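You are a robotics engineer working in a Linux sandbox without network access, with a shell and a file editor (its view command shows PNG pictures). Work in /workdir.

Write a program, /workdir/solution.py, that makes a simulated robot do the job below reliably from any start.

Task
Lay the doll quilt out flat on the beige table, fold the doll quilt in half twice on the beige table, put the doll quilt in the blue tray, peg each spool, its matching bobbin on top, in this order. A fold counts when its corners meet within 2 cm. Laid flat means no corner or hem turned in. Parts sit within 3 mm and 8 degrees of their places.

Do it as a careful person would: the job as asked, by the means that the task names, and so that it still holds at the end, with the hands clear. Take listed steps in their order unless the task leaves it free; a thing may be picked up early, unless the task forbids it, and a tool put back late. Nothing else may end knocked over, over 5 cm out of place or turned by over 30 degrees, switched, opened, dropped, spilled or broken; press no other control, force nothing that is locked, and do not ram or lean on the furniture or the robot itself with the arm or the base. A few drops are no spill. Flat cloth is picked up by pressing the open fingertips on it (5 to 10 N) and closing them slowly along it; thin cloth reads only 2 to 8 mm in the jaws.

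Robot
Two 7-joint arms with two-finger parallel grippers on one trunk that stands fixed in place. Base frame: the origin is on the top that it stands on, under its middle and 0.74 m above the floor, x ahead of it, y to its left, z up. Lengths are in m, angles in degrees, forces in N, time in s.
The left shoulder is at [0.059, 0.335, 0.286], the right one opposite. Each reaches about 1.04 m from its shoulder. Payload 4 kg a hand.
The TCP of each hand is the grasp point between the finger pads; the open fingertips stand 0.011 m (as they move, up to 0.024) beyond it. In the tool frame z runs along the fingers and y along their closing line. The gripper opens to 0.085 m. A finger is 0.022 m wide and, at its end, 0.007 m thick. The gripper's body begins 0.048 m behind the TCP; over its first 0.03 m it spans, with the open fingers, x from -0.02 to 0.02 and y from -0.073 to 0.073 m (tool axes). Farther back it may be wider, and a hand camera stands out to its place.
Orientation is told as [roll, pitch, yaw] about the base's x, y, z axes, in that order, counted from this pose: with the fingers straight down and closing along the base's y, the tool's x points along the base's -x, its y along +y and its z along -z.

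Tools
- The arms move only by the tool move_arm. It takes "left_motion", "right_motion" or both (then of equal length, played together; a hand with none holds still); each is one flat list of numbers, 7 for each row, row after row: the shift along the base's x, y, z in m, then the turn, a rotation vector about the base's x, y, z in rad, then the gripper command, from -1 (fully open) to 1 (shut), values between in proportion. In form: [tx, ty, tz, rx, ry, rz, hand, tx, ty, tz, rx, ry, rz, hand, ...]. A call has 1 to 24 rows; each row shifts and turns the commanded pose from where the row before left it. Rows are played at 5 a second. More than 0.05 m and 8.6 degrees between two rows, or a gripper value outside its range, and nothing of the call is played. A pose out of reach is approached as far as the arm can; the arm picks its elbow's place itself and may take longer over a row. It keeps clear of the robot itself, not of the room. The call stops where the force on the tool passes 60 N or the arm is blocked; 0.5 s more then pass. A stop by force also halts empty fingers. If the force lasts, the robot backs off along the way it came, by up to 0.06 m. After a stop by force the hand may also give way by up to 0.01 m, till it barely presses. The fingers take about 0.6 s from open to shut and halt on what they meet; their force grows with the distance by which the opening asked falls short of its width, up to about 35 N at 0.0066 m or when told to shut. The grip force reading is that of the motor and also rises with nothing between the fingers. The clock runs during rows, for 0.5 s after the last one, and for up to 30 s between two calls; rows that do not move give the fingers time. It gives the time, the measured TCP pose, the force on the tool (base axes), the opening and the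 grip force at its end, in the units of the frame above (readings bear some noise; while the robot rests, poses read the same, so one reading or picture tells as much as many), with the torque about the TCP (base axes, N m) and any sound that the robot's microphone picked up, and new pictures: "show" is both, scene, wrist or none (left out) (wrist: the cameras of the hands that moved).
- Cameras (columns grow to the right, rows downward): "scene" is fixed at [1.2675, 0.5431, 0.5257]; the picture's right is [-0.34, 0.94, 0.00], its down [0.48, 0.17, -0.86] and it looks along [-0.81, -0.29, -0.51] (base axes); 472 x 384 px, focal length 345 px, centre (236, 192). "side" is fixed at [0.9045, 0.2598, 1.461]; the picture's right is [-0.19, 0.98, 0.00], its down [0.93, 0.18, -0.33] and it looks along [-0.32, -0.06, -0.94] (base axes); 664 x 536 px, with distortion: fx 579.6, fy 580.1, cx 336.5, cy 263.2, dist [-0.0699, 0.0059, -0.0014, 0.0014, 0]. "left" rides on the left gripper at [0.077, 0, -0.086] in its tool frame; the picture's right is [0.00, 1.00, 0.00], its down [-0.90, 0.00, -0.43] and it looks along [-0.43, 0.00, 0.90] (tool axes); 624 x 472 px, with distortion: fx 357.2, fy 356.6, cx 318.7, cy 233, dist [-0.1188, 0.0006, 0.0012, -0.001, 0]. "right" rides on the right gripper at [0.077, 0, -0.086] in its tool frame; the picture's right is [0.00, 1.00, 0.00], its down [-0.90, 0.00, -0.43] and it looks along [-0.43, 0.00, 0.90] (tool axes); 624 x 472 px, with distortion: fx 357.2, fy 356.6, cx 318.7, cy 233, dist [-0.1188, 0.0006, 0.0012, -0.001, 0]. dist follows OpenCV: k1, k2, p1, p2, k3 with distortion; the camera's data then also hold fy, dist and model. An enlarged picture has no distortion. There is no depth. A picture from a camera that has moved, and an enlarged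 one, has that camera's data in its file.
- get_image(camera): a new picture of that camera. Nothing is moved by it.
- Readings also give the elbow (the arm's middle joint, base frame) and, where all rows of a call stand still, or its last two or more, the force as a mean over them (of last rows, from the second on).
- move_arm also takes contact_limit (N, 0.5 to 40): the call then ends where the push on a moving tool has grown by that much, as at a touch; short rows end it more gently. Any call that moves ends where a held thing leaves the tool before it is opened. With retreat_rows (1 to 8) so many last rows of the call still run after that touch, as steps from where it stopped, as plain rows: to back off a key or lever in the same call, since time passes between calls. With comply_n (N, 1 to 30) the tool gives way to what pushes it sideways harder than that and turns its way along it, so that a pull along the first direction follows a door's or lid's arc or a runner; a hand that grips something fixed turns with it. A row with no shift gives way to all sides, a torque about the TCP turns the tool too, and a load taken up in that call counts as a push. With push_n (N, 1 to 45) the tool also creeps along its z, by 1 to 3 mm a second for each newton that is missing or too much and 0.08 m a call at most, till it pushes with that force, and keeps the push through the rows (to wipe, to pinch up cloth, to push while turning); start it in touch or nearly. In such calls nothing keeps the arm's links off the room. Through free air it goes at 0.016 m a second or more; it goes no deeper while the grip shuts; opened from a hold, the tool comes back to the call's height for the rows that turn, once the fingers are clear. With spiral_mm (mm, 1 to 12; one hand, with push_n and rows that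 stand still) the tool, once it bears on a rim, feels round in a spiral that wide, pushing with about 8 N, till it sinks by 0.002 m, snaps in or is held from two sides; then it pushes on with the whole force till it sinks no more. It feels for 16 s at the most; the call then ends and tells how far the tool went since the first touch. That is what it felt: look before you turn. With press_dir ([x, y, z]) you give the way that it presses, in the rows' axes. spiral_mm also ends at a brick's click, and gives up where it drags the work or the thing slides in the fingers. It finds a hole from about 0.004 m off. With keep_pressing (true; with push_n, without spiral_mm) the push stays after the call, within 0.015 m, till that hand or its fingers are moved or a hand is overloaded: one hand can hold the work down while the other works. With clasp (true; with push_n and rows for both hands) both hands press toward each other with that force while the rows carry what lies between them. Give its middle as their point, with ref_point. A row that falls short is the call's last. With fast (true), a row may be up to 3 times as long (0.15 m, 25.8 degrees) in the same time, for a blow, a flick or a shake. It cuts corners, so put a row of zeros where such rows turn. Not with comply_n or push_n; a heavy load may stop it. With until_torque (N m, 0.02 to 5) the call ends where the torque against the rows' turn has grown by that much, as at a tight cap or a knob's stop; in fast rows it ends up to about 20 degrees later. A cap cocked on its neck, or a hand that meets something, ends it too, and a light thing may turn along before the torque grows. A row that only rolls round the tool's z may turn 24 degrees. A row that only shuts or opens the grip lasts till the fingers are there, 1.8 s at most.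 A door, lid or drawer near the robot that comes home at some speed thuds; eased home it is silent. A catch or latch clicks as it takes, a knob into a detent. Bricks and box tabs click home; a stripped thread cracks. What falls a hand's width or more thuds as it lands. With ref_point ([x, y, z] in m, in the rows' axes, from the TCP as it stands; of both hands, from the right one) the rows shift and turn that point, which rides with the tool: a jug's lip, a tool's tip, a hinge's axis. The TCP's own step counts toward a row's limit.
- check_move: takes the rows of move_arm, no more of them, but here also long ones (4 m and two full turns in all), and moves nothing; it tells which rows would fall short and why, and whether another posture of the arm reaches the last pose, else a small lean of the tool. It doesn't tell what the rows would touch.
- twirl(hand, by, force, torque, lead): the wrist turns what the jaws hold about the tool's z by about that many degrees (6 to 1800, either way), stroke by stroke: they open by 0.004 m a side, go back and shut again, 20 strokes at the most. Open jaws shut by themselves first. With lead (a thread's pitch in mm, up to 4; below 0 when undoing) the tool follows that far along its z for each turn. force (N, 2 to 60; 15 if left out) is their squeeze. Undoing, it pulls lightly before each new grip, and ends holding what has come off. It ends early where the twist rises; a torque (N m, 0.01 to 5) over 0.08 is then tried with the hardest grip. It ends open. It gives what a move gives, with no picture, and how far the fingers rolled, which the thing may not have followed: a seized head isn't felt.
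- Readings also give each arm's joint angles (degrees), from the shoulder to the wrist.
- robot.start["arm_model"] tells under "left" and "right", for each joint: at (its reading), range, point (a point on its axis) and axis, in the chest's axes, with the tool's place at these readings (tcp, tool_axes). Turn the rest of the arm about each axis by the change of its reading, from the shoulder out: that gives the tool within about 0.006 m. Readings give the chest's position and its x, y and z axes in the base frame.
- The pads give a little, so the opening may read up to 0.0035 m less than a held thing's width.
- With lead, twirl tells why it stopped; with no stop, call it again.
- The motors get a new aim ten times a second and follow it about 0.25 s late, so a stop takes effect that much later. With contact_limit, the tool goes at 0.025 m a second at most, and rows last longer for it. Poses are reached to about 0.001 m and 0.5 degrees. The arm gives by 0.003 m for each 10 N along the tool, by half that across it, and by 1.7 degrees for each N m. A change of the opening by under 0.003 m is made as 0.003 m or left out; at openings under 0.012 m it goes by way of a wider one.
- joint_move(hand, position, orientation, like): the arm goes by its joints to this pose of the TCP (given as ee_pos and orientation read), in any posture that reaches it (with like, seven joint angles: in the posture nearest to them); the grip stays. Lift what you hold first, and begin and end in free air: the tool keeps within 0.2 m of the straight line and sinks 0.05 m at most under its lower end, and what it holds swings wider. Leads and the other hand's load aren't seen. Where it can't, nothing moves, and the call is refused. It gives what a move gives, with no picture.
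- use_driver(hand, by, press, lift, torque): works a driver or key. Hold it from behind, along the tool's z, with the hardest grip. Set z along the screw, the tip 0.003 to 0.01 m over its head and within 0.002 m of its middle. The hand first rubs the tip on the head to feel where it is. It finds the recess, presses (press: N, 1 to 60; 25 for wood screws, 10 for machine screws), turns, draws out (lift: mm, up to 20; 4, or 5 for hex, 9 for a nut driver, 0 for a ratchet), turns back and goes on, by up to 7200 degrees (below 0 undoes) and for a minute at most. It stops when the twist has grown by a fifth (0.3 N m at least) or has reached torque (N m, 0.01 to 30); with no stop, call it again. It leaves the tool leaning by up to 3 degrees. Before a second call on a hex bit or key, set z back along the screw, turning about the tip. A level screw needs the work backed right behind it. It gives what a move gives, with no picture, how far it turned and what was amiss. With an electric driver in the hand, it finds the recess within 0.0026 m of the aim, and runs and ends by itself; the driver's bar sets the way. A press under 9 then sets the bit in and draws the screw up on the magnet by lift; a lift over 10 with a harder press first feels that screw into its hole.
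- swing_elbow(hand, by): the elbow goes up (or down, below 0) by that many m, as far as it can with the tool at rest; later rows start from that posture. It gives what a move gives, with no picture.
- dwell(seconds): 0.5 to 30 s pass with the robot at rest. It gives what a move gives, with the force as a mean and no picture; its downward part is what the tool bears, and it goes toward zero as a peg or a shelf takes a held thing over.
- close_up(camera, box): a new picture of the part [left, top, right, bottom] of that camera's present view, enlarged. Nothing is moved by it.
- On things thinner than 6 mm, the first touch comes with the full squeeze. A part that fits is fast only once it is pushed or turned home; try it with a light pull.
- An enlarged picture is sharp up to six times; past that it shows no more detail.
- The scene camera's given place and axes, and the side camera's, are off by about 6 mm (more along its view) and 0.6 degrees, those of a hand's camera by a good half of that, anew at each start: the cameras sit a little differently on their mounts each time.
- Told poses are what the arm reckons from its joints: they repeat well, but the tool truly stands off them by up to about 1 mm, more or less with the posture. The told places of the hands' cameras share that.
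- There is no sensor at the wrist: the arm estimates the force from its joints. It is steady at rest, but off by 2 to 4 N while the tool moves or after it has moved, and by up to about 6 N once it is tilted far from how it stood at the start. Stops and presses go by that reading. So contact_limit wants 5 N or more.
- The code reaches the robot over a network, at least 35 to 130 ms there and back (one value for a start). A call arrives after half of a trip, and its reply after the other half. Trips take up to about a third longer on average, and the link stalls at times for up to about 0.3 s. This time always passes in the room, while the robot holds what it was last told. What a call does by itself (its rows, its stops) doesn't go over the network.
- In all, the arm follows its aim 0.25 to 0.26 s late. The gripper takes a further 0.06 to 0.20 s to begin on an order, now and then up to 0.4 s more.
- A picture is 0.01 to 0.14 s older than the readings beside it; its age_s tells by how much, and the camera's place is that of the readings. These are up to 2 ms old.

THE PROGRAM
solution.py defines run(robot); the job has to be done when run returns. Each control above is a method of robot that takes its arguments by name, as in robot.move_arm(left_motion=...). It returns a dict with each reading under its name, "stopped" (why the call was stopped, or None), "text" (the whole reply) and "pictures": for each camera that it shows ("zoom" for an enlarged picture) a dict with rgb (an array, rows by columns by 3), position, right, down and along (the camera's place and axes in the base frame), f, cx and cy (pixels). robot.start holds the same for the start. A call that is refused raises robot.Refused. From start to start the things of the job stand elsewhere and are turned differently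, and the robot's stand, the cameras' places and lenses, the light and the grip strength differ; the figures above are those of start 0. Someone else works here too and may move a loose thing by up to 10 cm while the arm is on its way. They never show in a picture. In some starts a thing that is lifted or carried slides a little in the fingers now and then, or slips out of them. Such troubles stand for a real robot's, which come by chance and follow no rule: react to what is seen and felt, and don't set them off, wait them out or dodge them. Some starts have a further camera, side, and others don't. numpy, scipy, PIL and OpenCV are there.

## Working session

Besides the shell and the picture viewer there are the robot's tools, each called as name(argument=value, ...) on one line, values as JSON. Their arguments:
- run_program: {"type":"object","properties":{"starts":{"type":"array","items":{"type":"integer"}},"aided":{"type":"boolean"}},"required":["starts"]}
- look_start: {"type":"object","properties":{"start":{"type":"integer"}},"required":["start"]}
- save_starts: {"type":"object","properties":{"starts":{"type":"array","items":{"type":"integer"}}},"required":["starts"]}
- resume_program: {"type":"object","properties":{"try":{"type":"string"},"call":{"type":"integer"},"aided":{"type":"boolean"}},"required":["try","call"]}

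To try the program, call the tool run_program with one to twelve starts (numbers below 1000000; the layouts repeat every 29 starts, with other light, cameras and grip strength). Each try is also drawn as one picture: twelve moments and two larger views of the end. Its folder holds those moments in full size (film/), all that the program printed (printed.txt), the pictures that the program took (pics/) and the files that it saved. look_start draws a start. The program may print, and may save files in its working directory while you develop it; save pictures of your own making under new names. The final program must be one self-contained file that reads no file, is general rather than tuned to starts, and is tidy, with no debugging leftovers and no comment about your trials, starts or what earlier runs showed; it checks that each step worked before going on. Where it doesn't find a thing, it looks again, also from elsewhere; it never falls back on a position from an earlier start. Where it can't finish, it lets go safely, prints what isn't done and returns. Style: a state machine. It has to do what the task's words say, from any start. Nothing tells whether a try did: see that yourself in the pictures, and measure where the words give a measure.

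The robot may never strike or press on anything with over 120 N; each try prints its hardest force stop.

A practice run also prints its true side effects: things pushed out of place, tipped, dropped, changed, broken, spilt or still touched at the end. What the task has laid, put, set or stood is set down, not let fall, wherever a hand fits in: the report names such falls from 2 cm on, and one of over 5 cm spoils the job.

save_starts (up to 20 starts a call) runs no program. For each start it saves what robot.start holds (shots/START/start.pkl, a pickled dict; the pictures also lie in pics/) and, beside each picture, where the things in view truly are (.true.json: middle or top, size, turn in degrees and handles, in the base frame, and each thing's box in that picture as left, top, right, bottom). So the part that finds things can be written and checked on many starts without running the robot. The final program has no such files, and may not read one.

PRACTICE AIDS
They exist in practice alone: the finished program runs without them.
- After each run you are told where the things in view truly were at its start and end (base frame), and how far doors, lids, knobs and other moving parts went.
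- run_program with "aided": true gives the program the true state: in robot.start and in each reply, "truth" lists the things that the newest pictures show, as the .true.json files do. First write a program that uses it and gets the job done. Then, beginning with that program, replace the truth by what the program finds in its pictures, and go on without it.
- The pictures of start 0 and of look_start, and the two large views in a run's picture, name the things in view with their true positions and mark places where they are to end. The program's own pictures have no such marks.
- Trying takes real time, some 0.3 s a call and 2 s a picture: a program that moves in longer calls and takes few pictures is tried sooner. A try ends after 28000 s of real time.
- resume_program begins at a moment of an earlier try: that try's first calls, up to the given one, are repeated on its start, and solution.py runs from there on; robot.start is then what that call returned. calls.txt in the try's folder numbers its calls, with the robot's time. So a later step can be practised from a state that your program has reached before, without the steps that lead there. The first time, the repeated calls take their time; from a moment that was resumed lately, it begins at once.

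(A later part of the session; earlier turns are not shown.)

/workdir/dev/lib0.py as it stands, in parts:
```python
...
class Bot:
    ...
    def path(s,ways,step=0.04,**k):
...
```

View /tmp/m.png

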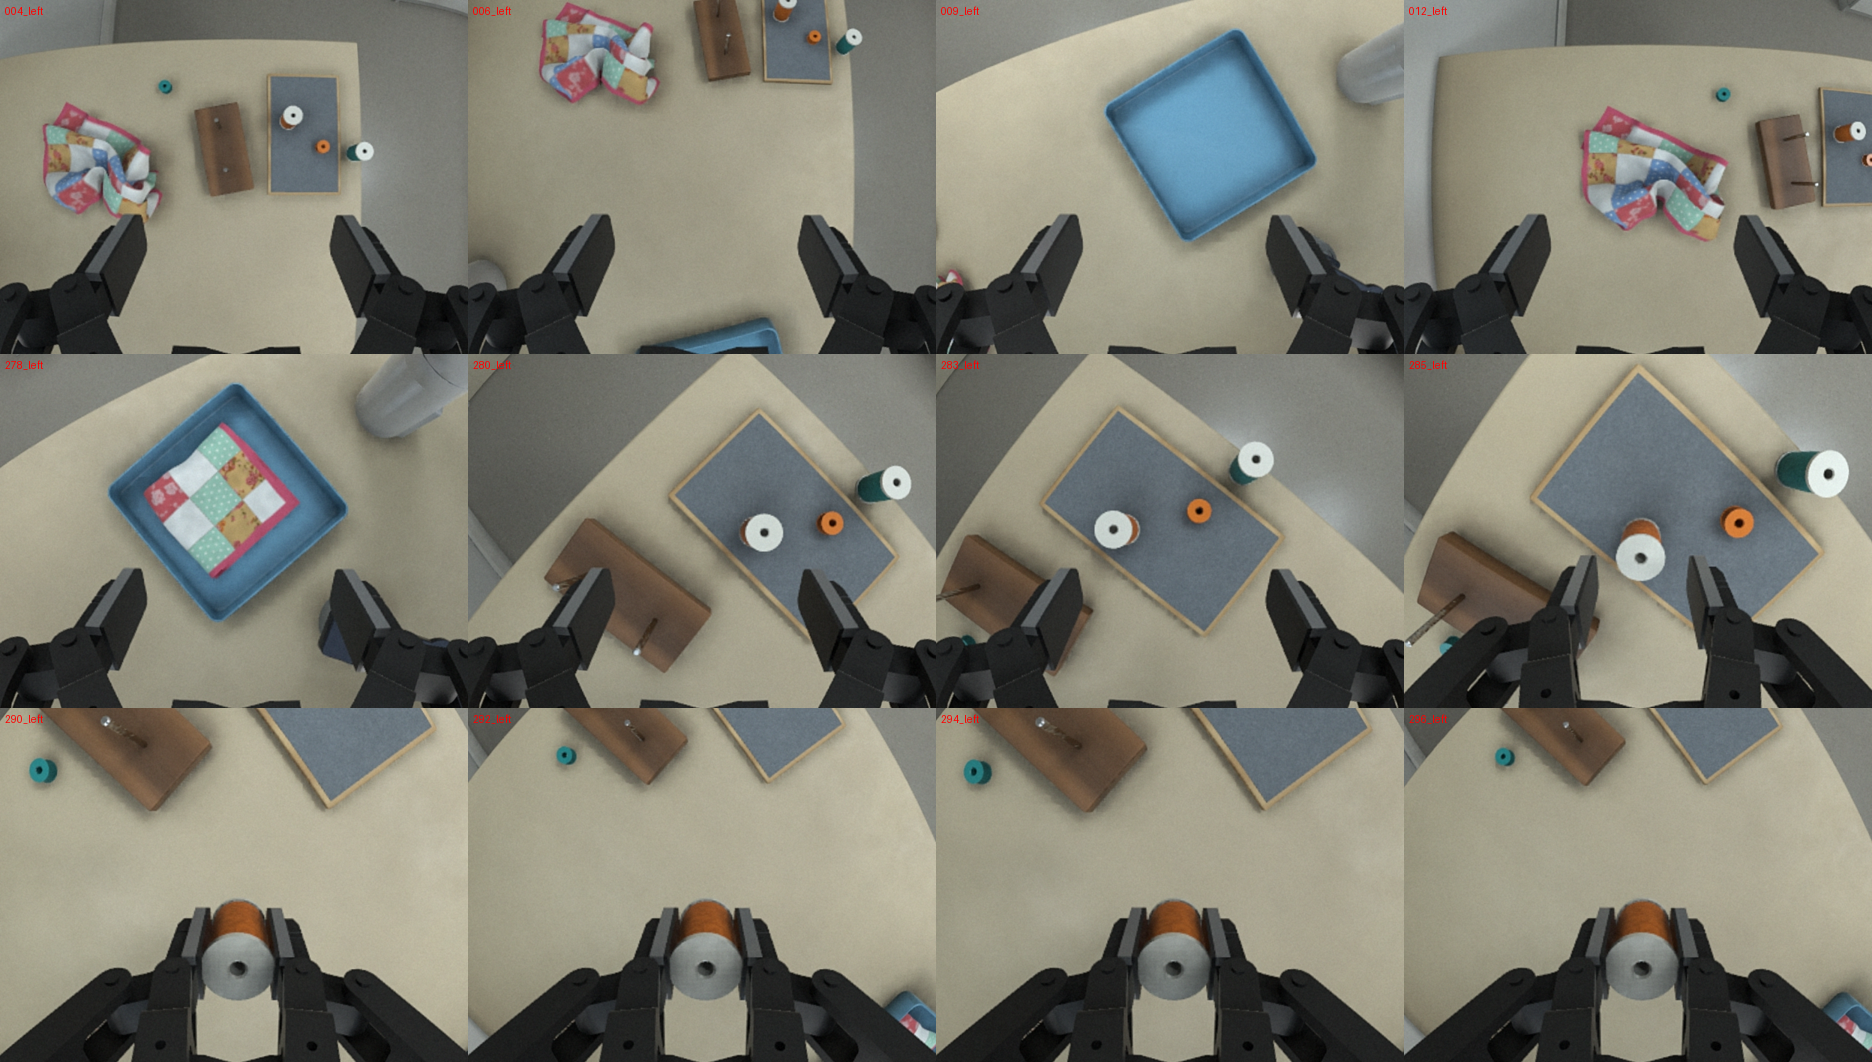

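```bash
cd /workdir; ls dev; cat dev/smoke.py | head -80; cat dev/build.sh; sed -n 1,400p src/b_vision.py
```

```text
build.sh
c1.py
c2.py
c3.py
c4.py
dbg.py
dr.py
e1.py
e10.py
e11.py
e12.py
e13.py
e2.py
e3.py
e4.py
e5.py
e6.py
e7.py
e8.py
e9.py
eg.py
fl.sh
fm.py
ir.py
kin.py
ld.py
lg.sh
lib0.py
lib1.py
lq.py
map.py
mont.py
qm.py
r_ab.py
r_all.py
r_f.py
r_f2.py
r_p2.py
r_p3.py
r_peg.py
r_q.py
r_u.py
show.sh
smoke.py
sub.py
summ.py
summ2.py
t_blue.py
t_cal.py
t_cal2.py
t_cal3.py
t_cg.py
t_cl.py
t_cn.py
t_fl.py
t_hold.py
t_m.py
t_mv.py
t_parts.py
t_q.py
t_q2.py
t_s.py
t_touch.py
w1.py
x1.py
x2.py
x3.py
x4.py
x5.py
x6.py
x7.py
y1.py
y2.py
z1.py
z2.py
z3.py
# offline dry run of every flattening move on stored quilt states, with a fake robot that just follows
exec(open('/workdir/dev/t_fl.py').read().split("if __name__")[0])
import traceback, collections
class Fake:
    class Refused(Exception): pass
    def __init__(s):
        s.p={'left':np.array([.45,.55,.28]),'right':np.array([.5,-.33,.24])}; s.R={h:Rotation.from_euler('z',225,degrees=True) for h in HANDS}; s.g={h:.0853 for h in HANDS}; s.start=s.reply(); s.rows=0
    def reply(s):
        r=dict(stopped=None,text='',time_s=0)
        for h in HANDS:
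            y=s.R[h].as_euler('xyz',degrees=True)
            r.update({h+'_ee_pos':s.p[h].tolist(),h+'_orientation':y.tolist(),h+'_finger_gap':s.g[h],h+'_ft_force':[0,0,0],h+'_elbow':[.2,.2,.6],
              h+'_joint angles':[0,20,0,80,0,60,wrap(attitude(s.R[h].as_matrix()@tool_axes(0.))[0]-easy_yaw(h,s.p[h]))*(-1 if h=='left' else 1)]})
        return r
    def move_arm(s,**k):
        n={len(k[h+'_motion']) for h in HANDS if h+'_motion' in k}; assert len(n)==1 and 0<n.pop()<=168
        for h in HANDS:
            for r in np.reshape(k.get(h+'_motion',[]),(-1,7)):
                assert norm(r[:3])<=.05 and norm(r[3:6])<=np.radians(8.6) and abs(r[6])<=1,r
                if 'contact_limit' in k and (r[2]<0 and s.p[h][2]<.024): continue
                s.p[h]=s.p[h]+r[:3]; s.R[h]=Rotation.from_rotvec(r[3:6])*s.R[h]; s.g[h]=max(.002,(1-r[6])/2*FULL_GAP)
        r=s.reply()
        if 'contact_limit' in k: r['stopped']='touch'
        return r
_S=dict(t=0)
def mark(*a): pass
def qtruth(): return ''
def show(q): pass
def dry(q,sc,area):
    job=_S['job']=Job(Fake()); job.scene.__dict__.update(vars(sc)); job.scene.quilt=q; job.cloth.area=Rect(**area); job.eyes.look=lambda h: None; q.drift=lambda *a,**k: np.zeros(2)
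    return job
def corner_gap(*a): return 0.0
if __name__=='__main__':
    if len(sys.argv)>2 and sys.argv[2]!='-': exec(open('/workdir/dev/%s.py'%sys.argv[2]).read().replace('go(robot)','pass')); start_no=lambda: 57; run(None)
    C=collections.Counter()
    for k,(name,st,q,T,nxt,sc,area) in enumerate(states(sys.argv[1].split(','),lambda st,a: st=='FLATTEN')):
        for hist in ([],['tow'],['drape'],['spread','smooth'],['spread','smooth','press','wipe']):
            job=dry(q,sc,area); job.moves=list(hist); job.cloth.curl=.02
            try:
                for nm,mv in (job.opening_moves(q) if q.share<.6 else job.flattening_moves(q)):
                    job.moves.append(nm)
                    if mv(): C[nm]+=1; break
                    job.moves[-1]='no '+nm
            except Mishap as e: C[str(e)]+=1
            except Exception: print(name,hist,traceback.format_exc()[-500:]); C['CRASH']+=1
    print(C)
#!/bin/bash
# build.sh [harness]  -> solution.py ; "final" strips the debug lines
cd /workdir
if [ "$1" = final ]; then cat src/*.py | grep -v '#DBG' > solution.py
else cat src/*.py dev/dbg.py dev/$1.py > solution.py; fi
python3 -m py_compile solution.py && python3 -m pyflakes solution.py 2>/dev/null | head


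# ---------------------------------------------------------------------------- cameras

def sample(image, xy):
    """Reads an image between its pixels, at an array of (column, row) pairs."""
    flat = np.asarray(xy, np.float32).reshape(-1, 2)
    padded = np.resize(flat, (1 + len(flat) // 1024, 1024, 2))
    values = cv2.remap(image, padded, None, cv2.INTER_LINEAR, borderMode=cv2.BORDER_REPLICATE)
    return values.reshape(-1, *image.shape[2:])[:len(flat)].reshape(np.shape(xy)[:-1] + image.shape[2:])


def hsv(rgb):
    """Hue in degrees, saturation, and brightness as a share of the table's."""
    h, s, v = cv2.cvtColor(np.asarray(rgb, np.float32).reshape(-1, 1, 3), cv2.COLOR_RGB2HSV).T
    return tuple(c.reshape(np.shape(rgb)[:-1]) for c in (h, s, v / TABLE_RGB[0]))


def chroma(rgb):
    return rgb / np.maximum(rgb.sum(-1, keepdims=True), 1.0)


def disc(radius):
    return cv2.getStructuringElement(cv2.MORPH_ELLIPSE, (2 * int(radius) + 1,) * 2)


def morph(mask, operation, radius):
    return cv2.morphologyEx(mask.astype(np.uint8), operation, disc(max(radius, 1))) > 0


@dataclass
class Plan:
    """A picture redrawn as seen from straight above, true to scale at one height."""
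    points: np.ndarray
    rgb: np.ndarray
    seen: np.ndarray
    step: float

    def xy(self, pixels):
        return self.points[0, 0, :2] + np.asarray(pixels, float) * self.step

    def pixel(self, xy):
        return (np.asarray(xy)[..., :2] - self.points[0, 0, :2]) / self.step


class View:
    """A hand camera's picture, with its colours balanced on the table's."""

    def __init__(self, picture, tcp, tool, gap, mount, cast):
        self.picture, self.tcp, self.tool, self.gap, self.mount = picture, tcp, tool, gap, mount
        self.axes = np.array([picture[k] for k in ("right", "down", "along")], float)
        self.focal = np.array([picture["f"], picture.get("fy", picture["f"])])
        self.middle = np.array([picture["cx"], picture["cy"]])
        self.rgb = picture["rgb"].astype(np.float32)
        self.cast = self.table_colour(cast)
        self.rgb *= (TABLE_RGB / self.cast).astype(np.float32)

    @property
    def origin(self):
        return np.array(self.picture["position"]) + self.tool @ self.mount

    def bearings(self, points):
        local = (points - self.origin) @ self.axes.T
        return local[..., :2] / np.maximum(local[..., 2:], 1e-3)

    def pixels(self, points):
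        n = np.clip(self.bearings(points), -1.3, 1.3)
        k1, k2, p1, p2, k3 = self.picture.get("dist", [0.0] * 5)
        x, y, r2 = n[..., 0], n[..., 1], (n**2).sum(-1)
        radial = 1 + r2 * (k1 + r2 * (k2 + r2 * k3))
        bent = np.stack([x * radial + 2 * p1 * x * y + p2 * (r2 + 2 * x * x),
                         y * radial + 2 * p2 * x * y + p1 * (r2 + 2 * y * y)], -1)
        return bent * self.focal + self.middle

    def colours(self, points):
        return sample(self.rgb, self.pixels(points))

    def sees(self, points):
        """Which points lie in the picture and aren't behind the camera's own fingers."""
        corners = np.array(np.meshgrid([-1, 1], [-1, 1], [-1, 1])).reshape(3, -1).T
        hidden = np.zeros((600, 600), np.uint8)
        for middle, half in hand_boxes(self.gap)[:7]:
            outline = self.bearings(self.tcp + (middle + corners * (half + 0.0015)) @ self.tool.T)
            cv2.fillConvexPoly(hidden, cv2.convexHull((outline * 200 + 300).astype(np.int32)), 255)
        n, px = self.bearings(points), self.pixels(points)
        inside = ((px > 1) & (px < np.array(self.rgb.shape[1::-1]) - 2) & (abs(n) < 1.2)).all(-1)
        return inside & (sample(hidden, np.clip(n, -1.4, 1.4) * 200 + 300) == 0)

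    def table_colour(self, cast):
        """The table's colour in this picture; cast is what it was in the camera's last one."""
        ground = self.grid(self.origin[:2], 1.2 * self.origin[2], 0.0, self.origin[2] / 40)
        colours = self.colours(ground[self.sees(ground) & on_table(ground, 0.01)])
        if cast is None:
            cast = np.median(colours, 0)
        for tolerance in (0.03, 0.015):
            alike = colours[np.linalg.norm(chroma(colours) - chroma(cast), axis=-1) < tolerance]
            if len(alike) > 150:
                cast = np.median(alike, 0)
        return cast

    @staticmethod
    def grid(centre, half, z, step):
        ticks = np.arange(-half, half + step / 2, step)
        x, y = np.meshgrid(centre[0] + ticks, centre[1] + ticks)
        return np.stack([x, y, np.full_like(x, z)], -1)

    def plan(self, centre, half, z, step):
        points = self.grid(centre, half, z, step)
        return Plan(points, self.colours(points), self.sees(points), step)

    def overview(self, z):
        """A coarse plan of about all that the picture shows."""
        return self.plan(self.slide(self.origin + self.axes[2], z), 0.85 * self.origin[2], z, 0.002)

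    def slide(self, point, z):
        """Where the line of sight through a point meets another height."""
        ray = point - self.origin
        return self.origin + ray * (z - self.origin[2]) / ray[2]


def fit_mount(view):
    """How far the camera sits from its told place, found from the outline of the open fingers."""
    edge, outward = [], []
    for side in (-1, 1):
        corners = view.tcp + (FINGER_OUTLINE * [1, side, 1]) @ view.tool.T
        for a, b in zip(corners, corners[1:]):
            edge += [a + (b - a) * t for t in np.linspace(0.2, 0.8, 10)]
            outward += [side * across(unit(view.pixels(b) - view.pixels(a)))] * 10
    edge, outward = np.array(edge), np.array(outward)
    light = cv2.GaussianBlur(view.rgb.max(2), (0, 0), 0.8)

    def contrast(shifts_mm, width):
        pixels = view.pixels(edge - (0.001 * shifts_mm @ view.tool.T)[..., None, :])
        step = sample(light, pixels + outward * width) - sample(light, pixels - outward * width)
        return np.sqrt(np.maximum(step, 0) + 5).mean(-1)

    shifts = np.array(np.meshgrid(*[np.arange(-14, 14.1, 0.7)] * 3)).reshape(3, -1).T
    best = shifts[contrast(shifts, 1.5).argmax()]
    fine = best + shifts[abs(shifts).max(1) < 7.1] / 6
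    return view.mount + 0.001 * fine[contrast(fine, 0.7).argmax()]


def triangulate(sightings):
    """The point nearest to the lines of sight (view, point), and by how much they miss it."""
    flats = [np.eye(3) - np.outer(*[unit(p - view.origin)] * 2) for view, p in sightings]
    point = np.linalg.solve(sum(flats), sum(f @ p for f, (_, p) in zip(flats, sightings)))
    return point, max(norm(f @ (point - p)) for f, (_, p) in zip(flats, sightings))


def fit_rect(plan, mask, size, least):
    """The rectangle of this size that best covers the mask.

    None if the mask fills under least of it, or if much of it lies outside the picture.
    """
    if (mask & plan.seen).sum() * plan.step**2 < least * size[0] * size[1]:
        return None
    reach = int(np.hypot(*size) / 2 / plan.step) + 4
    solid = cv2.blur((mask & plan.seen).astype(np.float32), (reach, reach), borderType=cv2.BORDER_CONSTANT)
    window = tuple(slice(max(i - 2 * reach, 0), i + 2 * reach) for i in np.unravel_index(solid.argmax(), solid.shape))
    plan, mask = Plan(plan.points[window], plan.rgb[window], plan.seen[window], plan.step), mask[window]
    weight = np.where(plan.seen, np.where(mask, 1.0, -0.5), 0.0).astype(np.float32)
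    offsets = View.grid((0, 0), reach * plan.step, 0, plan.step)

    def best_at(angle):
        depth = Rect(np.zeros(2), angle, size).distance(offsets) / plan.step
        kernel = (1.5 * np.clip(0.5 - depth, 0, 1) - 0.5 * np.clip(3.5 - depth, 0, 1)).astype(np.float32)
        fit = cv2.filter2D(weight, -1, kernel, borderType=cv2.BORDER_CONSTANT)
        _, score, _, pixel = cv2.minMaxLoc(fit)
        return score, angle, pixel

    _, angle, _ = max(map(best_at, range(0, 180, 6)))
    _, angle, pixel = max(map(best_at, np.arange(angle - 4, angle + 5)))
    rect = Rect(plan.xy(pixel), float(angle), size)
    seen = plan.seen & (rect.distance(plan.points) < 0)
    cells = size[0] * size[1] / plan.step**2
    return rect if (mask & seen).sum() > least * cells and seen.sum() > 0.85 * cells else None


def camera_at(point, yaw, lean):
    """The way point of an open hand that has its camera at a point."""
    tilt = leaning(yaw, lean)
    return dict(p=point - tool_axes(yaw, tilt) @ CAMERA_IN_TOOL, yaw=yaw, tilt=tilt, gap=FULL_GAP)


class Eyes:
    """Takes pictures with the hand cameras; the first few of each also calibrate it."""

    def __init__(self, arms):
        self.arms = arms
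        self.mounts = {h: [] for h in HANDS}
        self.cast = {}
        self.last = None

    def look(self, hand):
        picture = self.arms.robot.get_image(camera=hand)["pictures"][hand]
        view = View(picture, self.arms.pos(hand), self.arms.axes(hand), self.arms.gap(hand),
                    np.zeros(3), self.cast.get(hand))
        self.cast[hand] = view.cast
        if len(self.mounts[hand]) < 5 and view.gap > FULL_GAP - 0.001:
            self.mounts[hand].append(fit_mount(view))
            log('mount', hand, self.mounts[hand][-1].round(4))  #DBG
        if self.mounts[hand]:
            view.mount = np.median(self.mounts[hand], 0)
        keep(view, hand)  #DBG
        self.last = view
        return view

    def look_down(self, hand, xy, height, yaw=None):
        """Takes a picture of a spot, with open fingers, from as nearly straight above as the arm can."""
        for yaw in [yaw] * (yaw is not None) + [easy_yaw(hand, xy)]:
            for slant in sorted(range(-20, 31, 2), key=abs):
                way = camera_at(at(xy + height * np.tan(np.radians(slant)) * along(yaw), height), yaw, CAMERA_PITCH + slant)
                if in_reach(hand, way["p"], yaw, way["tilt"]):
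                    self.arms.travel(hand, **way, height=min(way["p"][2], 0.15))
                    if way["p"][2] > 0.2:
                        self.arms.straighten(hand)
                    return self.look(hand)
        raise Mishap("the camera can't be brought over the spot")
```

```bash
cd /workdir; cat runs/087_start121/printed.txt | head -40; ls runs/087_start121/pics/*.png | wc -l; python3 - <<'E'
from PIL import Image, ImageDraw
import glob,re,os
fs=sorted(glob.glob('runs/087_start121/pics/*_right.png'),key=lambda f:int(os.path.basename(f).split('_')[0]))
print(len(fs))
print([os.path.basename(f).split('_')[0] for f in fs])
fs=sorted(glob.glob('runs/087_start121/pics/*_left.png'),key=lambda f:int(os.path.basename(f).split('_')[0]))
print(len(fs))
print([os.path.basename(f).split('_')[0] for f in fs])
E
```

```text
lay the quilt out flat: the left hand has no cloth
lay the quilt out flat: the right hand has no cloth
Not done: lay the quilt out flat; fold the quilt in half; fold the quilt in half again; put the quilt in the tray; see that the quilt lies folded in the tray; peg the spools and bobbins; see that the spools and bobbins sit on their pegs
262
168
['000', '025', '028', '041', '044', '064', '067', '071', '081', '084', '104', '108', '117', '120', '138', '140', '143', '152', '156', '173', '176', '185', '191', '208', '211', '220', '228', '244', '259', '262', '278', '281', '297', '300', '309', '312', '328', '330', '333', '342', '345', '359', '362', '378', '381', '389', '392', '395', '403', '406', '414', '418', '421', '433', '435', '441', '443', '452', '454', '456', '462', '464', '493', '495', '498', '513', '516', '519', '534', '537', '553', '556', '572', '574', '587', '590', '606', '608', '611', '627', '630', '638', '640', '643', '659', '662', '670', '673',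 '686', '689', '705', '708', '716', '718', '721', '729', '733', '741', '744', '747', '758', '760', '774', '777', '792', '795', '811', '814', '829', '843', '846', '861', '864', '880', '882', '895', '898', '913', '917', '932', '945', '951', '967', '970', '985', '988', '1004', '1017', '1019', '1022', '1037', '1039', '1042', '1058', '1061', '1076', '1089', '1092', '1108', '1111', '1126', '1129', '1144', '1147', '1163', '1166', '1181', '1184', '1199', '1202', '1217', '1220', '1236', '1239', '1247', '1250', '1259', '1262', '1277', '1280', '1296', '1299', '1307', '1310', '1325', '1328', '1336', '1339']
92
['000', '002', '005', '008', '011', '013', '021', '027', '043', '070', '083', '107', '119', '142', '155', '175', '188', '190', '210', '225', '227', '247', '261', '280', '299', '311', '332', '344', '361', '380', '394', '402', '405', '413', '420', '476', '478', '481', '497', '518', '536', '555', '577', '589', '610', '629', '642', '661', '672', '688', '707', '720', '728', '732', '740', '746', '763', '776', '794', '813', '832', '845', '863', '885', '897', '916', '935', '948', '950', '969', '987', '1007', '1021', '1041', '1060', '1079', '1091', '1110', '1128', '1146', '1165', '1183', '1201', '1219', '1238', '1249', '1261', '1279', '1298', '1309', '1327', '1338']
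```

```bash
cd /workdir; python3 - <<'E'
from PIL import Image, ImageDraw
import glob,re,os
L={int(os.path.basename(f).split('_')[0]) for f in glob.glob('runs/087_start121/pics/*_left.png')}
R=sorted(int(os.path.basename(f).split('_')[0]) for f in glob.glob('runs/087_start121/pics/*_right.png'))
sel=[r for r in R if r-1 in L]
print(len(sel),sel)
W,H=200,170
cols=10
m=Image.new('RGB',(W*cols,H*((len(sel)+cols-1)//cols)))
for i,n in enumerate(sel):
    im=Image.open(f'runs/087_start121/pics/{n:03d}_right.png').convert('RGB').crop((92,0,532,374)).resize((W,H))
    ImageDraw.Draw(im).text((5,5),str(n),fill='red')
    m.paste(im,(i%cols*W,i//cols*H))
m.save('/tmp/m.png')
E
cat src/f_cloth.py
```

```text
71 [28, 44, 71, 84, 108, 120, 143, 156, 176, 191, 211, 228, 262, 281, 300, 312, 333, 345, 362, 381, 395, 403, 406, 414, 421, 498, 519, 537, 556, 590, 611, 630, 643, 662, 673, 689, 708, 721, 729, 733, 741, 747, 777, 795, 814, 846, 864, 898, 917, 951, 970, 988, 1022, 1042, 1061, 1092, 1111, 1129, 1147, 1166, 1184, 1202, 1220, 1239, 1250, 1262, 1280, 1299, 1310, 1328, 1339]


# ---------------------------------------------------------------------------- handling the quilt

@dataclass
class Pinch:
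    """Where open fingertips press on the cloth, and how the hand shifts while they close."""
    xy: np.ndarray
    yaw: float
    lean: float
    width: float
    shift: tuple = (0.0, 0.0)


def stance(hand, direction, span):
    """The yaw and lean of one of two hands side by side, the left one toward the direction.

    Hands that are close lean apart, to keep their wrists clear of each other.
    """
    return direction + 180, np.interp(span, [0.13, 0.22], [9.0, 0.0]) * (-1 if hand == "left" else 1)


def pair(middle, z, direction, span, **way):
    """Way points for both hands side by side."""
    ways = {}
    for hand, side in zip(HANDS, (1, -1)):
        yaw, lean = stance(hand, direction, span)
        ways[hand] = dict(p=at(middle + side * span / 2 * along(direction), z), yaw=yaw,
                          tilt="reach" if span > 0.22 or z > 0.26 else leaning(yaw, lean)) | way
    return ways


def by_faces(tip, toward, pitch, gap=0.0, lean=0.0):
    """The way point of a hand that takes cloth by its two faces.

    The fingers are pitched toward a direction, one of them above the other; tip is the lower one's.
    """
    axes = tool_axes(0.0, pitch * along(toward)) @ tool_axes(0.0).T @ tool_axes(toward + 90, leaning(toward + 90, lean))
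    yaw, tilt = attitude(axes)
    return dict(p=tip - axes @ [0, np.sign(pitch) * gap / 2, tip_reach(gap)], yaw=yaw, tilt=tilt, gap=gap)


def all_in_reach(hand, ways):
    return all(in_reach(hand, way["p"], way["yaw"], way["tilt"]) for way in ways)


class QuiltHandler:
    """Looks at, spreads, folds and carries the quilt.

    Cloth is always lifted clear and then drawn over the table as it is lowered, so that it
    comes to lie straight behind the hands. One layer is pinched up from above. Several layers
    would shift on each other that way, so they are slid over the table's front edge and taken
    by their faces.
    """

    HELD_GAP = 0.0009
    OVERHANG = 0.021
    PITCH = 45.0
    SCOOP = ((0.0, -0.027), (0.0, -0.016), (-0.005, -0.008), (-0.007, 0.0), (-0.003, 0.008), (0.002, 0.012))
    ROLL = ((0.04, 0.03, 25), (0.1, 0.045, 5), (0.2, 0.05, -5), (0.4, 0.05, -10), (0.6, 0.048, -10), (0.8, 0.042, -10),
            (0.93, 0.03, -20), (1.0, 0.018, -45))
    INTO_TRAY = ((0.145, 0.215, 30), (0.145, 0.168, 30), (0.10, 0.158, 30), (0.05, 0.135, 35), (0.005, 0.10, 35),
                 (-0.027, 0.068, 35), (-0.048, 0.046, 30), (-0.06, 0.034, 25))

    def __init__(self, arms, eyes, scene):
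        self.arms, self.eyes, self.scene = arms, eyes, scene
        self.area = None
        self.untouched = False
        self.drawn = np.zeros(2)
        self.curl = 0.0
        self.expected = None

    def look(self):
        """Finds the quilt's whole outline from above, with more pictures where one doesn't do."""
        scene, middle = self.scene, self.area.centre
        near = scene.quilt.centre if scene.quilt else middle if self.expected is None else self.expected
        self.expected = None
        spots = [middle + u * U + v * V for u, v in ((0.27, 0.1), (-0.3, -0.05), (0.27, -0.12), (0, 0))]
        aim, views = near, []
        for _ in range(5):
            hand = "right" if -0.15 < (aim - middle) @ U < 0.12 and (aim - middle) @ V < 0.15 else "left"
            self.arms.park(HANDS[hand == "left"])
            offset, height = (0.11, 0.51) if hand == "right" else (0.0, 0.42)
            views.append(self.eyes.look_down(hand, aim - offset * U, height, TABLE_YAW + 180))
            scene.note_furniture(views[-1])
            quilt = find_quilt(views, near, scene)
            if quilt is None:
                aim, views = spots[0], []
                near, spots = aim, spots[1:] + spots[:1]
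            elif len(quilt.hidden):
                aim = 0.7 * quilt.hidden[len(quilt.hidden) // 2] + 0.3 * quilt.centre
            else:
                scene.quilt, self.untouched = quilt, True
                show(quilt)  #DBG
                return quilt
        scene.quilt = None
        for hand in HANDS:
            self.strip_off(hand)
        raise Mishap("the whole quilt doesn't show")

    def strip_off(self, hand):
        """Trails any cloth that clings to a hand over the work area, and pulls free while the other hand holds it down."""
        arms, area, other = self.arms, self.area, HANDS[hand == "left"]
        outward = area.axes[0] if hand == "left" else -area.axes[0]
        low, high = (pair(area.centre + 0.07 * outward, z, area.angle, 0.14, gap=0.02) for z in (0.04, 0.15))
        log('STRIP', hand)  #DBG
        arms.park(other)
        behind = at(area.centre - 0.08 * outward, 0.28)
        arms.travel(hand, behind, low[hand]["yaw"], reaching_tilt(hand, behind), height=0.28)
        arms.go(hand, low[hand])
        arms.go(other, dict(high[other], p=high[other]["p"] - at(0.12 * outward, 0.0)), high[other], low[other])
        arms.go(other, dict(p=at(arms.pos(other), 0.005)), step=0.005, contact_limit=10)
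        arms.go(hand, dict(p=at(arms.pos(hand)[:2] + 0.06 * outward, 0.25)), may_stop=True)
        self.release(HANDS, 0.02)

    def feasible(self, pinches):
        """Gives each pinch the least lean that its hand can take there; tells whether all have one."""
        obstacles = self.scene.obstacles(cloth=False)
        for hand, pinch in pinches.items():
            for lean in sorted(pinch.lean + np.arange(-30, 31, 2), key=lambda lean: abs(lean - pinch.lean)):
                tilt = leaning(pinch.yaw, lean)
                axes = tool_axes(pinch.yaw, tilt)
                if (all(in_reach(hand, at(pinch.xy, z), pinch.yaw, tilt) for z in (0.02, 0.12))
                        and norm(pinch.xy - WRIST_TO_TCP * axes[:2, 2] - SHOULDER[HANDS[hand == "left"]][:2]) > 0.15
                        and clearance(at(pinch.xy, 0.022), axes, pinch.width, obstacles) > 0.005):
                    pinch.lean = lean
                    break
            else:
                return False
        return True

    def touch(self, pinches, quilt):
        """Sets the open fingertips on the cloth, after a closer look at each spot."""
        arms, self.untouched = self.arms, False
        ways = {h: [dict(p=at(p.xy, 0.10), yaw=p.yaw, tilt=leaning(p.yaw, p.lean), gap=p.width)] for h, p in pinches.items()}
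        if len(pinches) == 2:
            apart = pinches["left"].xy - pinches["right"].xy
            aside = unit(apart) * max(0.32 - norm(apart), 0.0) / 2
            for hand, side in zip(HANDS, (1, -1)):
                ways[hand].insert(0, dict(ways[hand][0], p=at(pinches[hand].xy + side * aside, 0.17)))
        else:
            (hand, only), = pinches.items()
            arms.park(HANDS[hand == "left"])
            ways[hand].insert(0, dict(ways[hand][0], p=at(only.xy, 0.17)))
        arms.move(ways)
        for hand, pinch in pinches.items():
            if norm(arms.pos(hand) - at(pinch.xy, 0.10)) > 0.006:
                raise Mishap("the %s hand doesn't get to the quilt" % hand)
            if quilt is None: continue  #DBG
            drift = quilt.drift(self.eyes.look(hand), pinch.xy)
            if drift is not None:
                pinch.xy = pinch.xy + drift
            elif not quilt.still_at(self.eyes.last, pinch.xy):
                raise Mishap("the quilt has moved")
        arms.move({h: [dict(p=at(p.xy, 0.036), yaw=p.yaw, tilt=leaning(p.yaw, p.lean))] for h, p in pinches.items()})
        arms.move({h: [dict(p=at(p.xy, 0.005))] for h, p in pinches.items()}, step=0.005, contact_limit=6)
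        mark('touch', arms)  #DBG

    def pinch(self, pinches, quilt):
        """Presses the open fingertips on the cloth and closes them along it."""
        arms = self.arms
        self.touch(pinches, quilt)
        arms.play({h: [[*np.divide(p.shift, 4), 0, 0, 0, 0, grip] for grip in np.linspace(arms.grip[h], 1, 5)[1:]]
                   + [[0, 0, 0, 0, 0, 0, 1]] for h, p in pinches.items()}, push_n=7)
        mark('closed', arms)  #DBG
        self.check_grip(pinches)

    def check_grip(self, hands):
        for hand in hands:
            if self.arms.gap(hand) < self.HELD_GAP:
                raise Mishap("the %s hand has no cloth" % hand)

    def carry(self, pairs, step=0.045):
        self.arms.move({h: [ways[h] for ways in pairs] for h in HANDS}, step=step)
        mark('carried', self.arms)  #DBG
        self.check_grip(HANDS)

    def held_pair(self):
        """The middle between the hands, and the direction and distance from the right one to the left."""
        left, right = (self.arms.pos(h)[:2] for h in HANDS)
        return (left + right) / 2, heading(left - right), norm(left - right)

    def release(self, hands, gap):
        """Opens the fingers and draws them out of the cloth, the two hands away from each other."""
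        arms = self.arms
        arms.set_gap(hands, gap)
        out = {h: arms.pos(h) - 0.05 * arms.axes(h)[:, 2] for h in hands}
        ways = {h: [dict(p=p), dict(p=at(p, max(p[2], 0.13)))] for h, p in out.items()}
        if len(hands) == 2:
            middle, direction, span = self.held_pair()
            for hand, way in pair(middle, 0.2, direction, max(span, 0.32)).items():
                ways[hand].append(dict(p=way["p"], tilt="reach"))
        while arms.move(ways, may_stop=True) and "left the tool" in arms.read["stopped"]:
            pass
        mark('released', arms)  #DBG

    def put_down(self):
        """After a mishap, lowers whatever cloth is still held onto the work area and lets go."""
        arms, area = self.arms, self.area
        shut = [h for h in HANDS if arms.grip[h] > 0.99]
        if any(arms.gap(h) >= self.HELD_GAP and arms.pos(h)[2] > 0.06 for h in shut):
            middle, direction, span = self.held_pair()
            high = 0.39
            path = [(area.centre + 0.06 * V, high), (area.centre + 0.03 * V, 0.2), (area.centre - 0.1 * V, 0.05)]
            if len(shut) == 2:
                pairs = [pair(middle, high, direction, span)] + [pair(xy, z, area.angle, span) for xy, z in path]
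                ways = {h: [ways[h] for ways in pairs] for h in HANDS}
            else:
                ways = {h: [dict(p=at(xy, z), tilt="reach") for xy, z in [(arms.pos(h), high)] + path] for h in shut}
            arms.move(ways, may_stop=True)
            self.scene.quilt = None
        if shut:
            self.release(shut, 0.04)

    def slide(self, hand, shift, turn=0.0, step=0.012):
        """Slides all layers together under the pressing fingertips, then lifts the hand off."""
        arms, count = self.arms, 2 + int(max(norm(shift) / step, abs(turn) / 3))
        arms.play({hand: [[*shift / count, 0, 0, 0, np.radians(turn) / count, arms.grip[hand]]] * count}, push_n=5)
        mark('slid', arms)  #DBG
        arms.go(hand, dict(p=at(arms.pos(hand), 0.1)))

    def tow(self, quilt):
        """Drags a quilt that lies off to the left into both hands' reach, by the near end of a hem, which draws that hem straight."""
        i = (quilt.outline @ unit(1.1 * V - U) + 0.02 * quilt.is_hem).argmax()
        spot = Pinch(quilt.outline[i] + 0.036 * quilt.inward_at(i), TABLE_YAW + 180, 0.0, 0.03)
        if not self.feasible({"left": spot}):
            return False
        log('TOW', spot.xy @ np.c_[U, V], spot.lean)  #DBG
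        self.touch({"left": spot}, quilt)
        goal = self.area.centre + 0.12 * V - 0.02 * U
        self.slide("left", goal - spot.xy, step=0.025)
        self.scene.quilt, self.expected, self.drawn = None, goal + 0.15 * U, -V
        return True

    def drape(self, quilt, skip):
        """Lifts the quilt by a corner, or the likeliest thing to one, and draws it out along its diagonal."""
        arms, hand = self.arms, "left"
        merit = (np.minimum(quilt.turn, 90) / 90 + quilt.is_hem + 4 * np.linalg.norm(quilt.outline - quilt.centre, axis=1))
        choices = []
        for i in np.argsort(-merit):
            if len(choices) <= skip and all(norm(quilt.outline[i] - c.xy) > 0.05 for c in choices):
                inward = quilt.inward_at(i)
                options = [Pinch(quilt.outline[i] + 0.037 * inward, heading(inward) + turn, 0.0, 0.048, 0.024 * inward) for turn in (0, 180)]
                choices += [p for p in options if self.feasible({hand: p})][:1]
        if not choices:
            raise Mishap("no edge of the quilt is in reach")
        log('DRAPE', skip, round(choices[-1].xy @ U, 3), round(choices[-1].xy @ V, 3))  #DBG
        self.pinch({hand: choices[-1]}, quilt)
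        forward = -unit(self.area.axes.sum(0))
        ways = [dict(p=at(self.area.centre + d * forward, z), yaw=heading(forward) - 90, tilt="reach")
                for d, z in ((-0.28, 0.48), (-0.23, 0.34), (0.12, 0.07), (0.21, 0.04))]
        arms.go(hand, dict(p=at(arms.pos(hand), 0.12)), dict(p=at((arms.pos(hand)[:2] + quilt.centre) / 2, 0.36), tilt="reach"), ways[0])
        mark('hanging', arms)  #DBG
        self.check_grip([hand])
        arms.go(hand, *ways[1:], step=0.035)
        self.release([hand], 0.05)
        self.scene.quilt, self.drawn = None, forward
        return True

    def edge_pinches(self, edge, inset, depth, width, lengthwise=False):
        """A pinch near each end of an edge, across it or along it, or None if the hands can't get there."""
        for give in ((0, 0), (0.025, 0), (0, 0.025), (0.05, 0), (0, 0.05)):
            spots = edge.spots(inset + give[0], inset + give[1])
            if abs(wrap(heading(spots[0] - spots[1]) - TABLE_YAW - 35)) > 90:
                spots.reverse()
            apart, pinches = spots[0] - spots[1], {}
            for hand, spot, side in zip(HANDS, spots, (1, -1)):
                xy = spot + depth * edge.inward
                pinches[hand] = (Pinch(xy, heading(apart) + 90, 0.0, width, -side * width / 2 * unit(apart)) if lengthwise else
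                                 Pinch(xy, *stance(hand, heading(apart), norm(apart)), width, width / 2 * edge.inward))
            if norm(apart) > (0.225 if lengthwise else 0.13) and self.feasible(pinches):
                return pinches
        return None

    def room_for(self, middles, span):
        """The least narrowing of the span, and shift along the work area, that keep low hands about these middles off all things."""
        things, axis = cKDTree(self.scene.obstacles(cloth=False)[:, :2]), self.area.axes[0]
        for less, shift in product(np.arange(0, 0.13, 0.01), (0, 0.01, -0.01, 0.02, -0.02, 0.03, -0.03)):
            if things.query([xy + (shift + side * (span - less) / 2) * axis for xy in middles for side in (1, -1)])[0].min() > 0.03:
< truncated lines 281-310 >
...carry([hands((middle + quilt.centre) / 2, 0.3, direction, span),
                    hands(centre - 0.08 * forward, 0.39, (direction + area.angle) / 2, span),
                    hands(centre - 0.16 * forward, 0.39, area.angle, span)])
        taut = hands(centre - 0.16 * forward, 0.39, area.angle, max(span, 0.37))
        arms.move({h: [dict(p=taut[h]["p"])] for h in HANDS}, step=0.004, contact_limit=5)
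        log('stretch', round(span, 3), round(self.held_pair()[2], 3))  #DBG
        self.check_grip(HANDS)
        span = max(span, self.held_pair()[2] - 0.008)
        less, shift = self.room_for([centre + d * forward for d in (0.07, 0.1, 0.13, 0.16, 0.19)], span + 0.06 * lengthwise)
        centre, span = centre + shift, span - less
        ending = ((0.145, 0.036),) if lengthwise else ((0.145, 0.07), (0.11, 0.033))
        for path in (((-0.21, 0.35), (-0.18, 0.29), (0.03, 0.10)), ending):
            self.carry([hands(centre + d * forward, z, area.angle, span) for d, z in path], step=0.03)
        if lengthwise or not turn_over:
            ahead, aside = (0.02, 0.025) if lengthwise else (0.045, 0.004)
            arms.move({h: [dict(p=at(arms.pos(h), 0.015))] for h in HANDS}, step=0.005, contact_limit=5)
            arms.play({h: [[*(ahead * forward + outward * aside * area.axes[0]) / 4, 0, 0, 0, 0, grip]
                           for grip in np.linspace(1, grip_command(0.05), 5)[1:]] for h, outward in zip(HANDS, (1, -1))}, push_n=5)
        self.release(HANDS, 0.05)
        self.scene.quilt, self.drawn = None, forward
        return True

    def wipe_out(self, quilt):
        """Turns out a corner that stands up: the shut fingertips slide under it, lift it over and press it down."""
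        arms, (corner, inward, width) = self.arms, quilt.dog_ear
        for hand, turn in product(HANDS[::-1], (0, 180)):
            spot = Pinch(corner + 0.011 * inward, heading(inward) + turn, 0.0, 0.0)
            if self.feasible({hand: spot}) and abs(spot.lean) < 5:
                break
        else:
            return False
        log('WIPE', hand, turn, corner @ np.c_[U, V], width)  #DBG
        arc = [(2 * width + 0.02, 0.03), (2 * width + 0.02, 0.003), (1.8 * width, 0.003), (1.5 * width, 0.55 * width),
               (width, 0.7 * width), (-0.008, 0.55 * width)]
        ways = [dict(p=at(spot.xy + d * inward, z + tip_reach(0.0))) for d, z in arc]
        self.untouched = False
        arms.park(HANDS[hand == "left"])
        arms.travel(hand, ways[0]["p"], spot.yaw, leaning(spot.yaw, spot.lean), gap=0.0)
        arms.go(hand, *ways[1:], step=0.006)
        arms.go(hand, dict(p=at(arms.pos(hand), 0.01)), step=0.005, contact_limit=5)
        mark('wiped', arms)  #DBG
        arms.go(hand, dict(p=at(arms.pos(hand), 0.1)))
        return True

    def smooth(self, quilt):
        """Presses on a whole hem and drags the quilt by it, which draws out the rucks behind."""
        arms, area = self.arms, self.area
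        hems = [edge for edge in quilt.edges if edge.hem > 0.85 and edge.length > 0.27 and abs(edge.inward @ area.axes[1]) > 0.8]
        drags = []
        for edge in hems:
            spots = self.edge_pinches(edge, 0.06 if quilt.sides_tucked else 0.035, 0.024, 0.02)
            forward = -np.sign(edge.inward @ area.axes[1]) * area.axes[1]
            lead = (edge.points.mean(0) - area.centre) @ forward
            if spots and lead < QUILT_SIDE / 2 + 0.03:
                drags.append((np.ptp(edge.depths) + 0.2 * lead, edge, spots, forward, lead))
        if not drags:
            return False
        _, edge, spots, forward, lead = min(drags, key=lambda drag: drag[0])
        log('SMOOTH', round(lead, 3), forward @ V)  #DBG
        self.touch(spots, quilt)
        middle, _, span = self.held_pair()
        aside = (middle - area.centre) @ area.axes[0] - np.clip((edge.points.mean(0) - area.centre) @ area.axes[0], -0.03, 0.03)
        goal = area.centre + (max(QUILT_SIDE / 2, lead + np.clip(0.5 * (1 - quilt.share), 0.045, 0.09)) - 0.024) * forward + aside * area.axes[0]
        less, shift = self.room_for([goal - 0.03 * forward, goal, goal + 0.015 * forward], span)
        arms.play({h: [[*(way["p"] - arms.pos(h))[:2] / 7, 0, 0, 0, 0, arms.grip[h]]] * 7
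                   for h, way in pair(goal + shift, 0.0, area.angle, span + 0.008 - less).items()}, push_n=5)
        self.release(HANDS, 0.02)
        self.scene.quilt = None
        return True

    def press_corners(self, quilt):
        """Presses each corner down, in a few dabs from inside toward its tip, and notes how far the worst still curls."""
        arms, (lengthwise, crosswise) = self.arms, quilt.box.axes
        self.curl, gaps = 1.0, []
        for corners, out in ((quilt.corners[:2], crosswise), (quilt.corners[:1:-1], -crosswise)):
            sides = dict(zip(HANDS, (lengthwise, -lengthwise)))
            pinches = {h: Pinch(corner - 0.034 * sides[h] - 0.043 * out, *stance(h, quilt.box.angle, QUILT_SIDE), 0.03)
                       for h, corner in zip(HANDS, corners)}
            if not self.feasible(pinches):
                return False
            log('IRON')  #DBG
            self.touch(pinches, quilt)
            arms.play({h: [[0, 0, 0, 0, 0, 0, arms.grip[h]]] for h in HANDS}, push_n=8)
            for aside, ahead in ((0.023, 0.0), (0.0, 0.02)):
                dab = {h: [(0, 0, 0.012), (0, 0, 0), at(aside * sides[h] + ahead * out, 0), (0, 0, -0.012), (0, 0, 0), (0, 0, 0)] for h in HANDS}
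                arms.play({h: [[*shift, 0, 0, 0, arms.grip[h]] for shift in dab[h]] for h in HANDS})
                mark('dab', arms)  #DBG
            tips = {h: arms.pos(h)[:2] + 0.011 * sides[h] + 0.023 * out for h in HANDS}
            arms.move({h: [dict(p=at(arms.pos(h), 0.09)), camera_at(at(tips[h] + 0.035 * (sides[h] + out), 0.216), heading(-out), 0.0)]
                       for h in HANDS}, may_stop=True)
            gaps += [corner_gap(self.eyes.look(h), tips[h], (-sides[h], -out)) for h in HANDS]
            log('curls', np.round(gaps, 4), qtruth())  #DBG
        self.curl = max(gaps)
        return True

    @property
    def lane(self):
        """How far along the table the folded quilt's middle has to lie to pass by the tray."""
        return max(float((self.scene.tray.rim(0.01) @ U).max()) + QUILT_SIDE / 4 + 0.035, 0.3)

    def first_fold_pinches(self, quilt):
        """A pinch at either end of the quilt's middle line across the table, or None if the hands can't get there."""
        ends = quilt.corners.reshape(2, 2, 2).mean(1)
        direction = heading(ends[0] - ends[1])
        pinches = {h: Pinch(end - side * 0.0165 * along(direction), direction, 0.0, 0.05) for h, end, side in zip(HANDS, ends, (1, -1))}
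        return pinches if self.feasible(pinches) else None

    def fold_once(self, quilt):
        """Lifts the flat quilt along its middle and lays the two halves down on each other, square to the front edge."""
        arms = self.arms
        self.touch(self.first_fold_pinches(quilt), quilt)
        arms.play({h: [[0, 0, 0, 0, 0, 0, grip_command(gap)] for gap in (0.041, 0.032, 0.023)] for h in HANDS}, push_n=7)
        mark('ridge', self.arms)  #DBG
        shut = [[0, 0, 0, 0, 0, 0, grip_command(gap)] for gap in (0.013, 0.0)]
        if arms.play({h: [[0, 0, 0.007, 0, 0, 0, arms.grip[h]]] + shut for h in HANDS}, may_stop=True):
            log('   closing again')  #DBG
            arms.play({h: shut for h in HANDS})
        mark('closed', self.arms)  #DBG
        self.check_grip(HANDS)
        middle, direction, span = self.held_pair()
        goal, angle = (self.lane - 0.07) * U + (FRONT_EDGE + QUILT_SIDE / 2 + 0.04) * V, heading(V)
        self.carry([pair(middle, 0.05, direction, span, yaw=direction), pair(middle + 0.04 * U, 0.2, direction, span, yaw=direction)]
                   + [pair(goal + behind * U, z, angle, span, yaw=angle) for behind, z in
                      ((0.31, 0.20), (0.29, 0.178), (0.21, 0.152), (0.15, 0.12), (0.07, 0.053), (0.03, 0.034), (0.0, 0.034))], step=0.03)
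        self.release(HANDS, 0.05)
        self.scene.quilt, self.expected = None, goal + 0.07 * U

    def press_on(self, quilt, spot):
        """Sets the right hand's open fingertips on the folded quilt; gives the spot as a closer look found it."""
        pinch = Pinch(spot, quilt.box.angle + 90, 0.0, FULL_GAP)
        if not self.feasible({"right": pinch}):
            raise Mishap("the right hand can't get onto the quilt")
        self.touch({"right": pinch}, quilt)
        return pinch.xy

    def lined_up(self, quilt):
        """Whether the folded quilt lies in the lane, square to the front edge."""
        box = quilt.box
        return abs(box.angle - TABLE_YAW) < 5 and -0.025 < box.centre @ U - self.lane < 0.03

    def line_up(self, quilt):
        box = quilt.box
        spot = self.press_on(quilt, box.centre)
        self.slide("right", (self.lane - spot @ U) * U, TABLE_YAW - box.angle)

    def slide_out(self, quilt):
        """Slides the folded quilt's front end over the table's edge; gives its corners as closer looks then find them."""
        arms, corners, inward = self.arms, quilt.corners, quilt.box.axes[1]
        end = corners[2:].mean(0)
        spots = [end + 0.075 * inward, corners[:2].mean(0) - 0.04 * inward]
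        found = self.press_on(quilt, spots[0])
        shift = inward * (FRONT_EDGE - self.OVERHANG - (end + found - spots[0]) @ V) / (inward @ V)
        self.slide("right", shift)
        shift, moved = shift + found - spots[0], []
        for spot in spots:
            arms.go("right", dict(p=at(spot + shift, 0.1)))
            drift = quilt.drift(self.eyes.look("right"), spot, shift, most=0.02)
            if drift is None:
                raise Mishap("the quilt didn't slide along")
            moved.append(spot + shift + drift)
        length = spots[1] - spots[0]
        turn = np.radians(wrap(heading(moved[1] - moved[0]) - heading(length))) * min(norm(length) / 0.15, 1.0)**2
        turned = np.array([[np.cos(turn), np.sin(turn)], [-np.sin(turn), np.cos(turn)]])
        return np.array([moved[k] + (corner - spots[k]) @ turned for corner, k in zip(corners, (1, 1, 0, 0))])

    def take_front_end(self, corners, aside):
        """Takes the end that hangs over the table's edge by its faces, so far aside of its middle.

        Gives the fingertips' place, the direction of the cloth from there, and the hand's sideways lean.
        """
        arms, end = self.arms, corners[2:].mean(0)
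        toward = heading(corners[:2].mean(0) - end)
        edge = (end @ U + aside) * U + FRONT_EDGE * V

        def way(inside, z, gap=FULL_GAP):
            return by_faces(at(edge + (inside - 0.008 * np.sin(np.radians(lean))) * V, z), toward, self.PITCH, gap, lean)

        for lean in range(0, 31, 3):
            under = [way(-0.055, 0.04), way(-0.05, 0.0), way(-0.03, -0.028), way(-0.012, -0.028)]
            if all_in_reach("right", under):
                break
        log('TAKE lean', lean, 'toward', round(toward - 135, 1), 'lane', round(self.lane, 3), 'corners', (corners @ np.c_[U, V] * 1000).round().tolist(), qtruth())  #DBG
        try:
            arms.go("right", dict(p=at(end, 0.1)), *under)
            mark('under', arms)  #DBG
            arms.go("right", *[way(*place) for place in self.SCOOP], step=0.005)
        except Mishap:
            arms.go("right", way(-0.05, -0.01), way(-0.055, 0.06), may_stop=True)
            raise
        arms.go("right", *[way(*self.SCOOP[-1], gap) for gap in (0.07, 0.055, 0.04, 0.028, 0.016, 0.008, 0.0, 0.0)])
        mark('shut', arms)  #DBG
        self.check_grip(["right"])
        return arms.pos("right") + tip_reach(0.0) * arms.axes("right")[:, 2], toward, lean

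    def swing(self, ways, step=0.025):
        self.arms.go("right", *ways, step=step)
        mark('swung', self.arms)  #DBG
        self.check_grip(["right"])

    def draw_out(self, tip, toward, pitch, rise=0.006):
        """Raises the upper finger and draws the lower one out from under the end of the cloth."""
        arms, away = self.arms, -np.sign(pitch) * along(toward)
        arms.go("right", *[by_faces(tip, toward, pitch, gap) for gap in (0.014, 0.026, 0.026)])
        mark('open', arms)  #DBG
        arms.go("right", *[by_faces(tip + at(d * away, z), toward, pitch, 0.026) for d, z in ((0.028, rise), (0.04, 0.07))], step=0.015)
        mark('out', arms)  #DBG
        self.scene.quilt = None

    def fold_twice(self, quilt):
        """Rolls the strip's front half over, low and with its end bent up, till the open corner lies on the far one."""
        corners = self.slide_out(quilt)
        start, toward, lean = self.take_front_end(corners, 0.021)
        far, near, inward = corners[0], corners[3], along(toward)
        goal = start[:2] + far - near + (0.0065 - 2 * (start[:2] - near) @ inward) * inward
        log('TURN goal', (goal[:2] @ np.c_[U, V]).round(4))  #DBG
        self.swing([by_faces(at(start[:2] + share * (goal - start[:2]), z), toward, pitch, lean=lean * (1 - share))
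                    for share, z, pitch in self.ROLL])
        _, z, pitch = self.ROLL[-1]
        self.draw_out(at(goal, z), toward, pitch)
        self.expected = corners[:2].mean(0) - QUILT_SIDE / 4 * inward

    def hang(self, quilt):
        """Lifts the packet by its second fold till its layers hang straight; gives the spot below it."""
        start, toward, lean = self.take_front_end(self.slide_out(quilt), 0.012)
        length, inward = QUILT_SIDE / 2 - self.OVERHANG, along(toward)
        tail = start[:2] + length * inward
        self.swing([by_faces(at(tail - length * np.cos(angle) * inward, start[2] + (length + 0.01) * np.sin(angle)), toward,
                             min(90 - np.degrees(angle), self.PITCH), lean=lean) for angle in np.radians([20, 40, 60, 75])]
                   + [by_faces(at(tail - 0.02 * inward, 0.222), toward, 0)], step=0.03)
        return tail

    def stow(self, quilt):
        """Draws the hanging packet over the tray's rim and down into the tray, square with the walls."""
        tray = self.scene.tray
        square = (tray.angle - TABLE_YAW + 45) % 90 - 45
        for toward in TABLE_YAW + square + np.array([180, 90, 270]):
            tips = [at(tray.centre + behind * along(toward) - 0.006 * along(toward + 90), z) for behind, z, _ in self.INTO_TRAY]
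            lay = [by_faces(tip, toward, pitch) for tip, (_, _, pitch) in zip(tips, self.INTO_TRAY)]
            if all_in_reach("right", lay):
                break
        else:
            raise Mishap("the tray is out of reach")
        tail = self.hang(quilt)
        log('STOW toward', round(toward - TABLE_YAW), 'tray', (tray.centre @ np.c_[U, V]).round(3))  #DBG
        self.swing([by_faces(at((tail + tray.centre) / 2, 0.22), (heading(V) + toward) / 2, 10), lay[0]], step=0.035)
        self.swing(lay[1:])
        self.draw_out(tips[-1], toward, self.INTO_TRAY[-1][2], rise=0.03)
```

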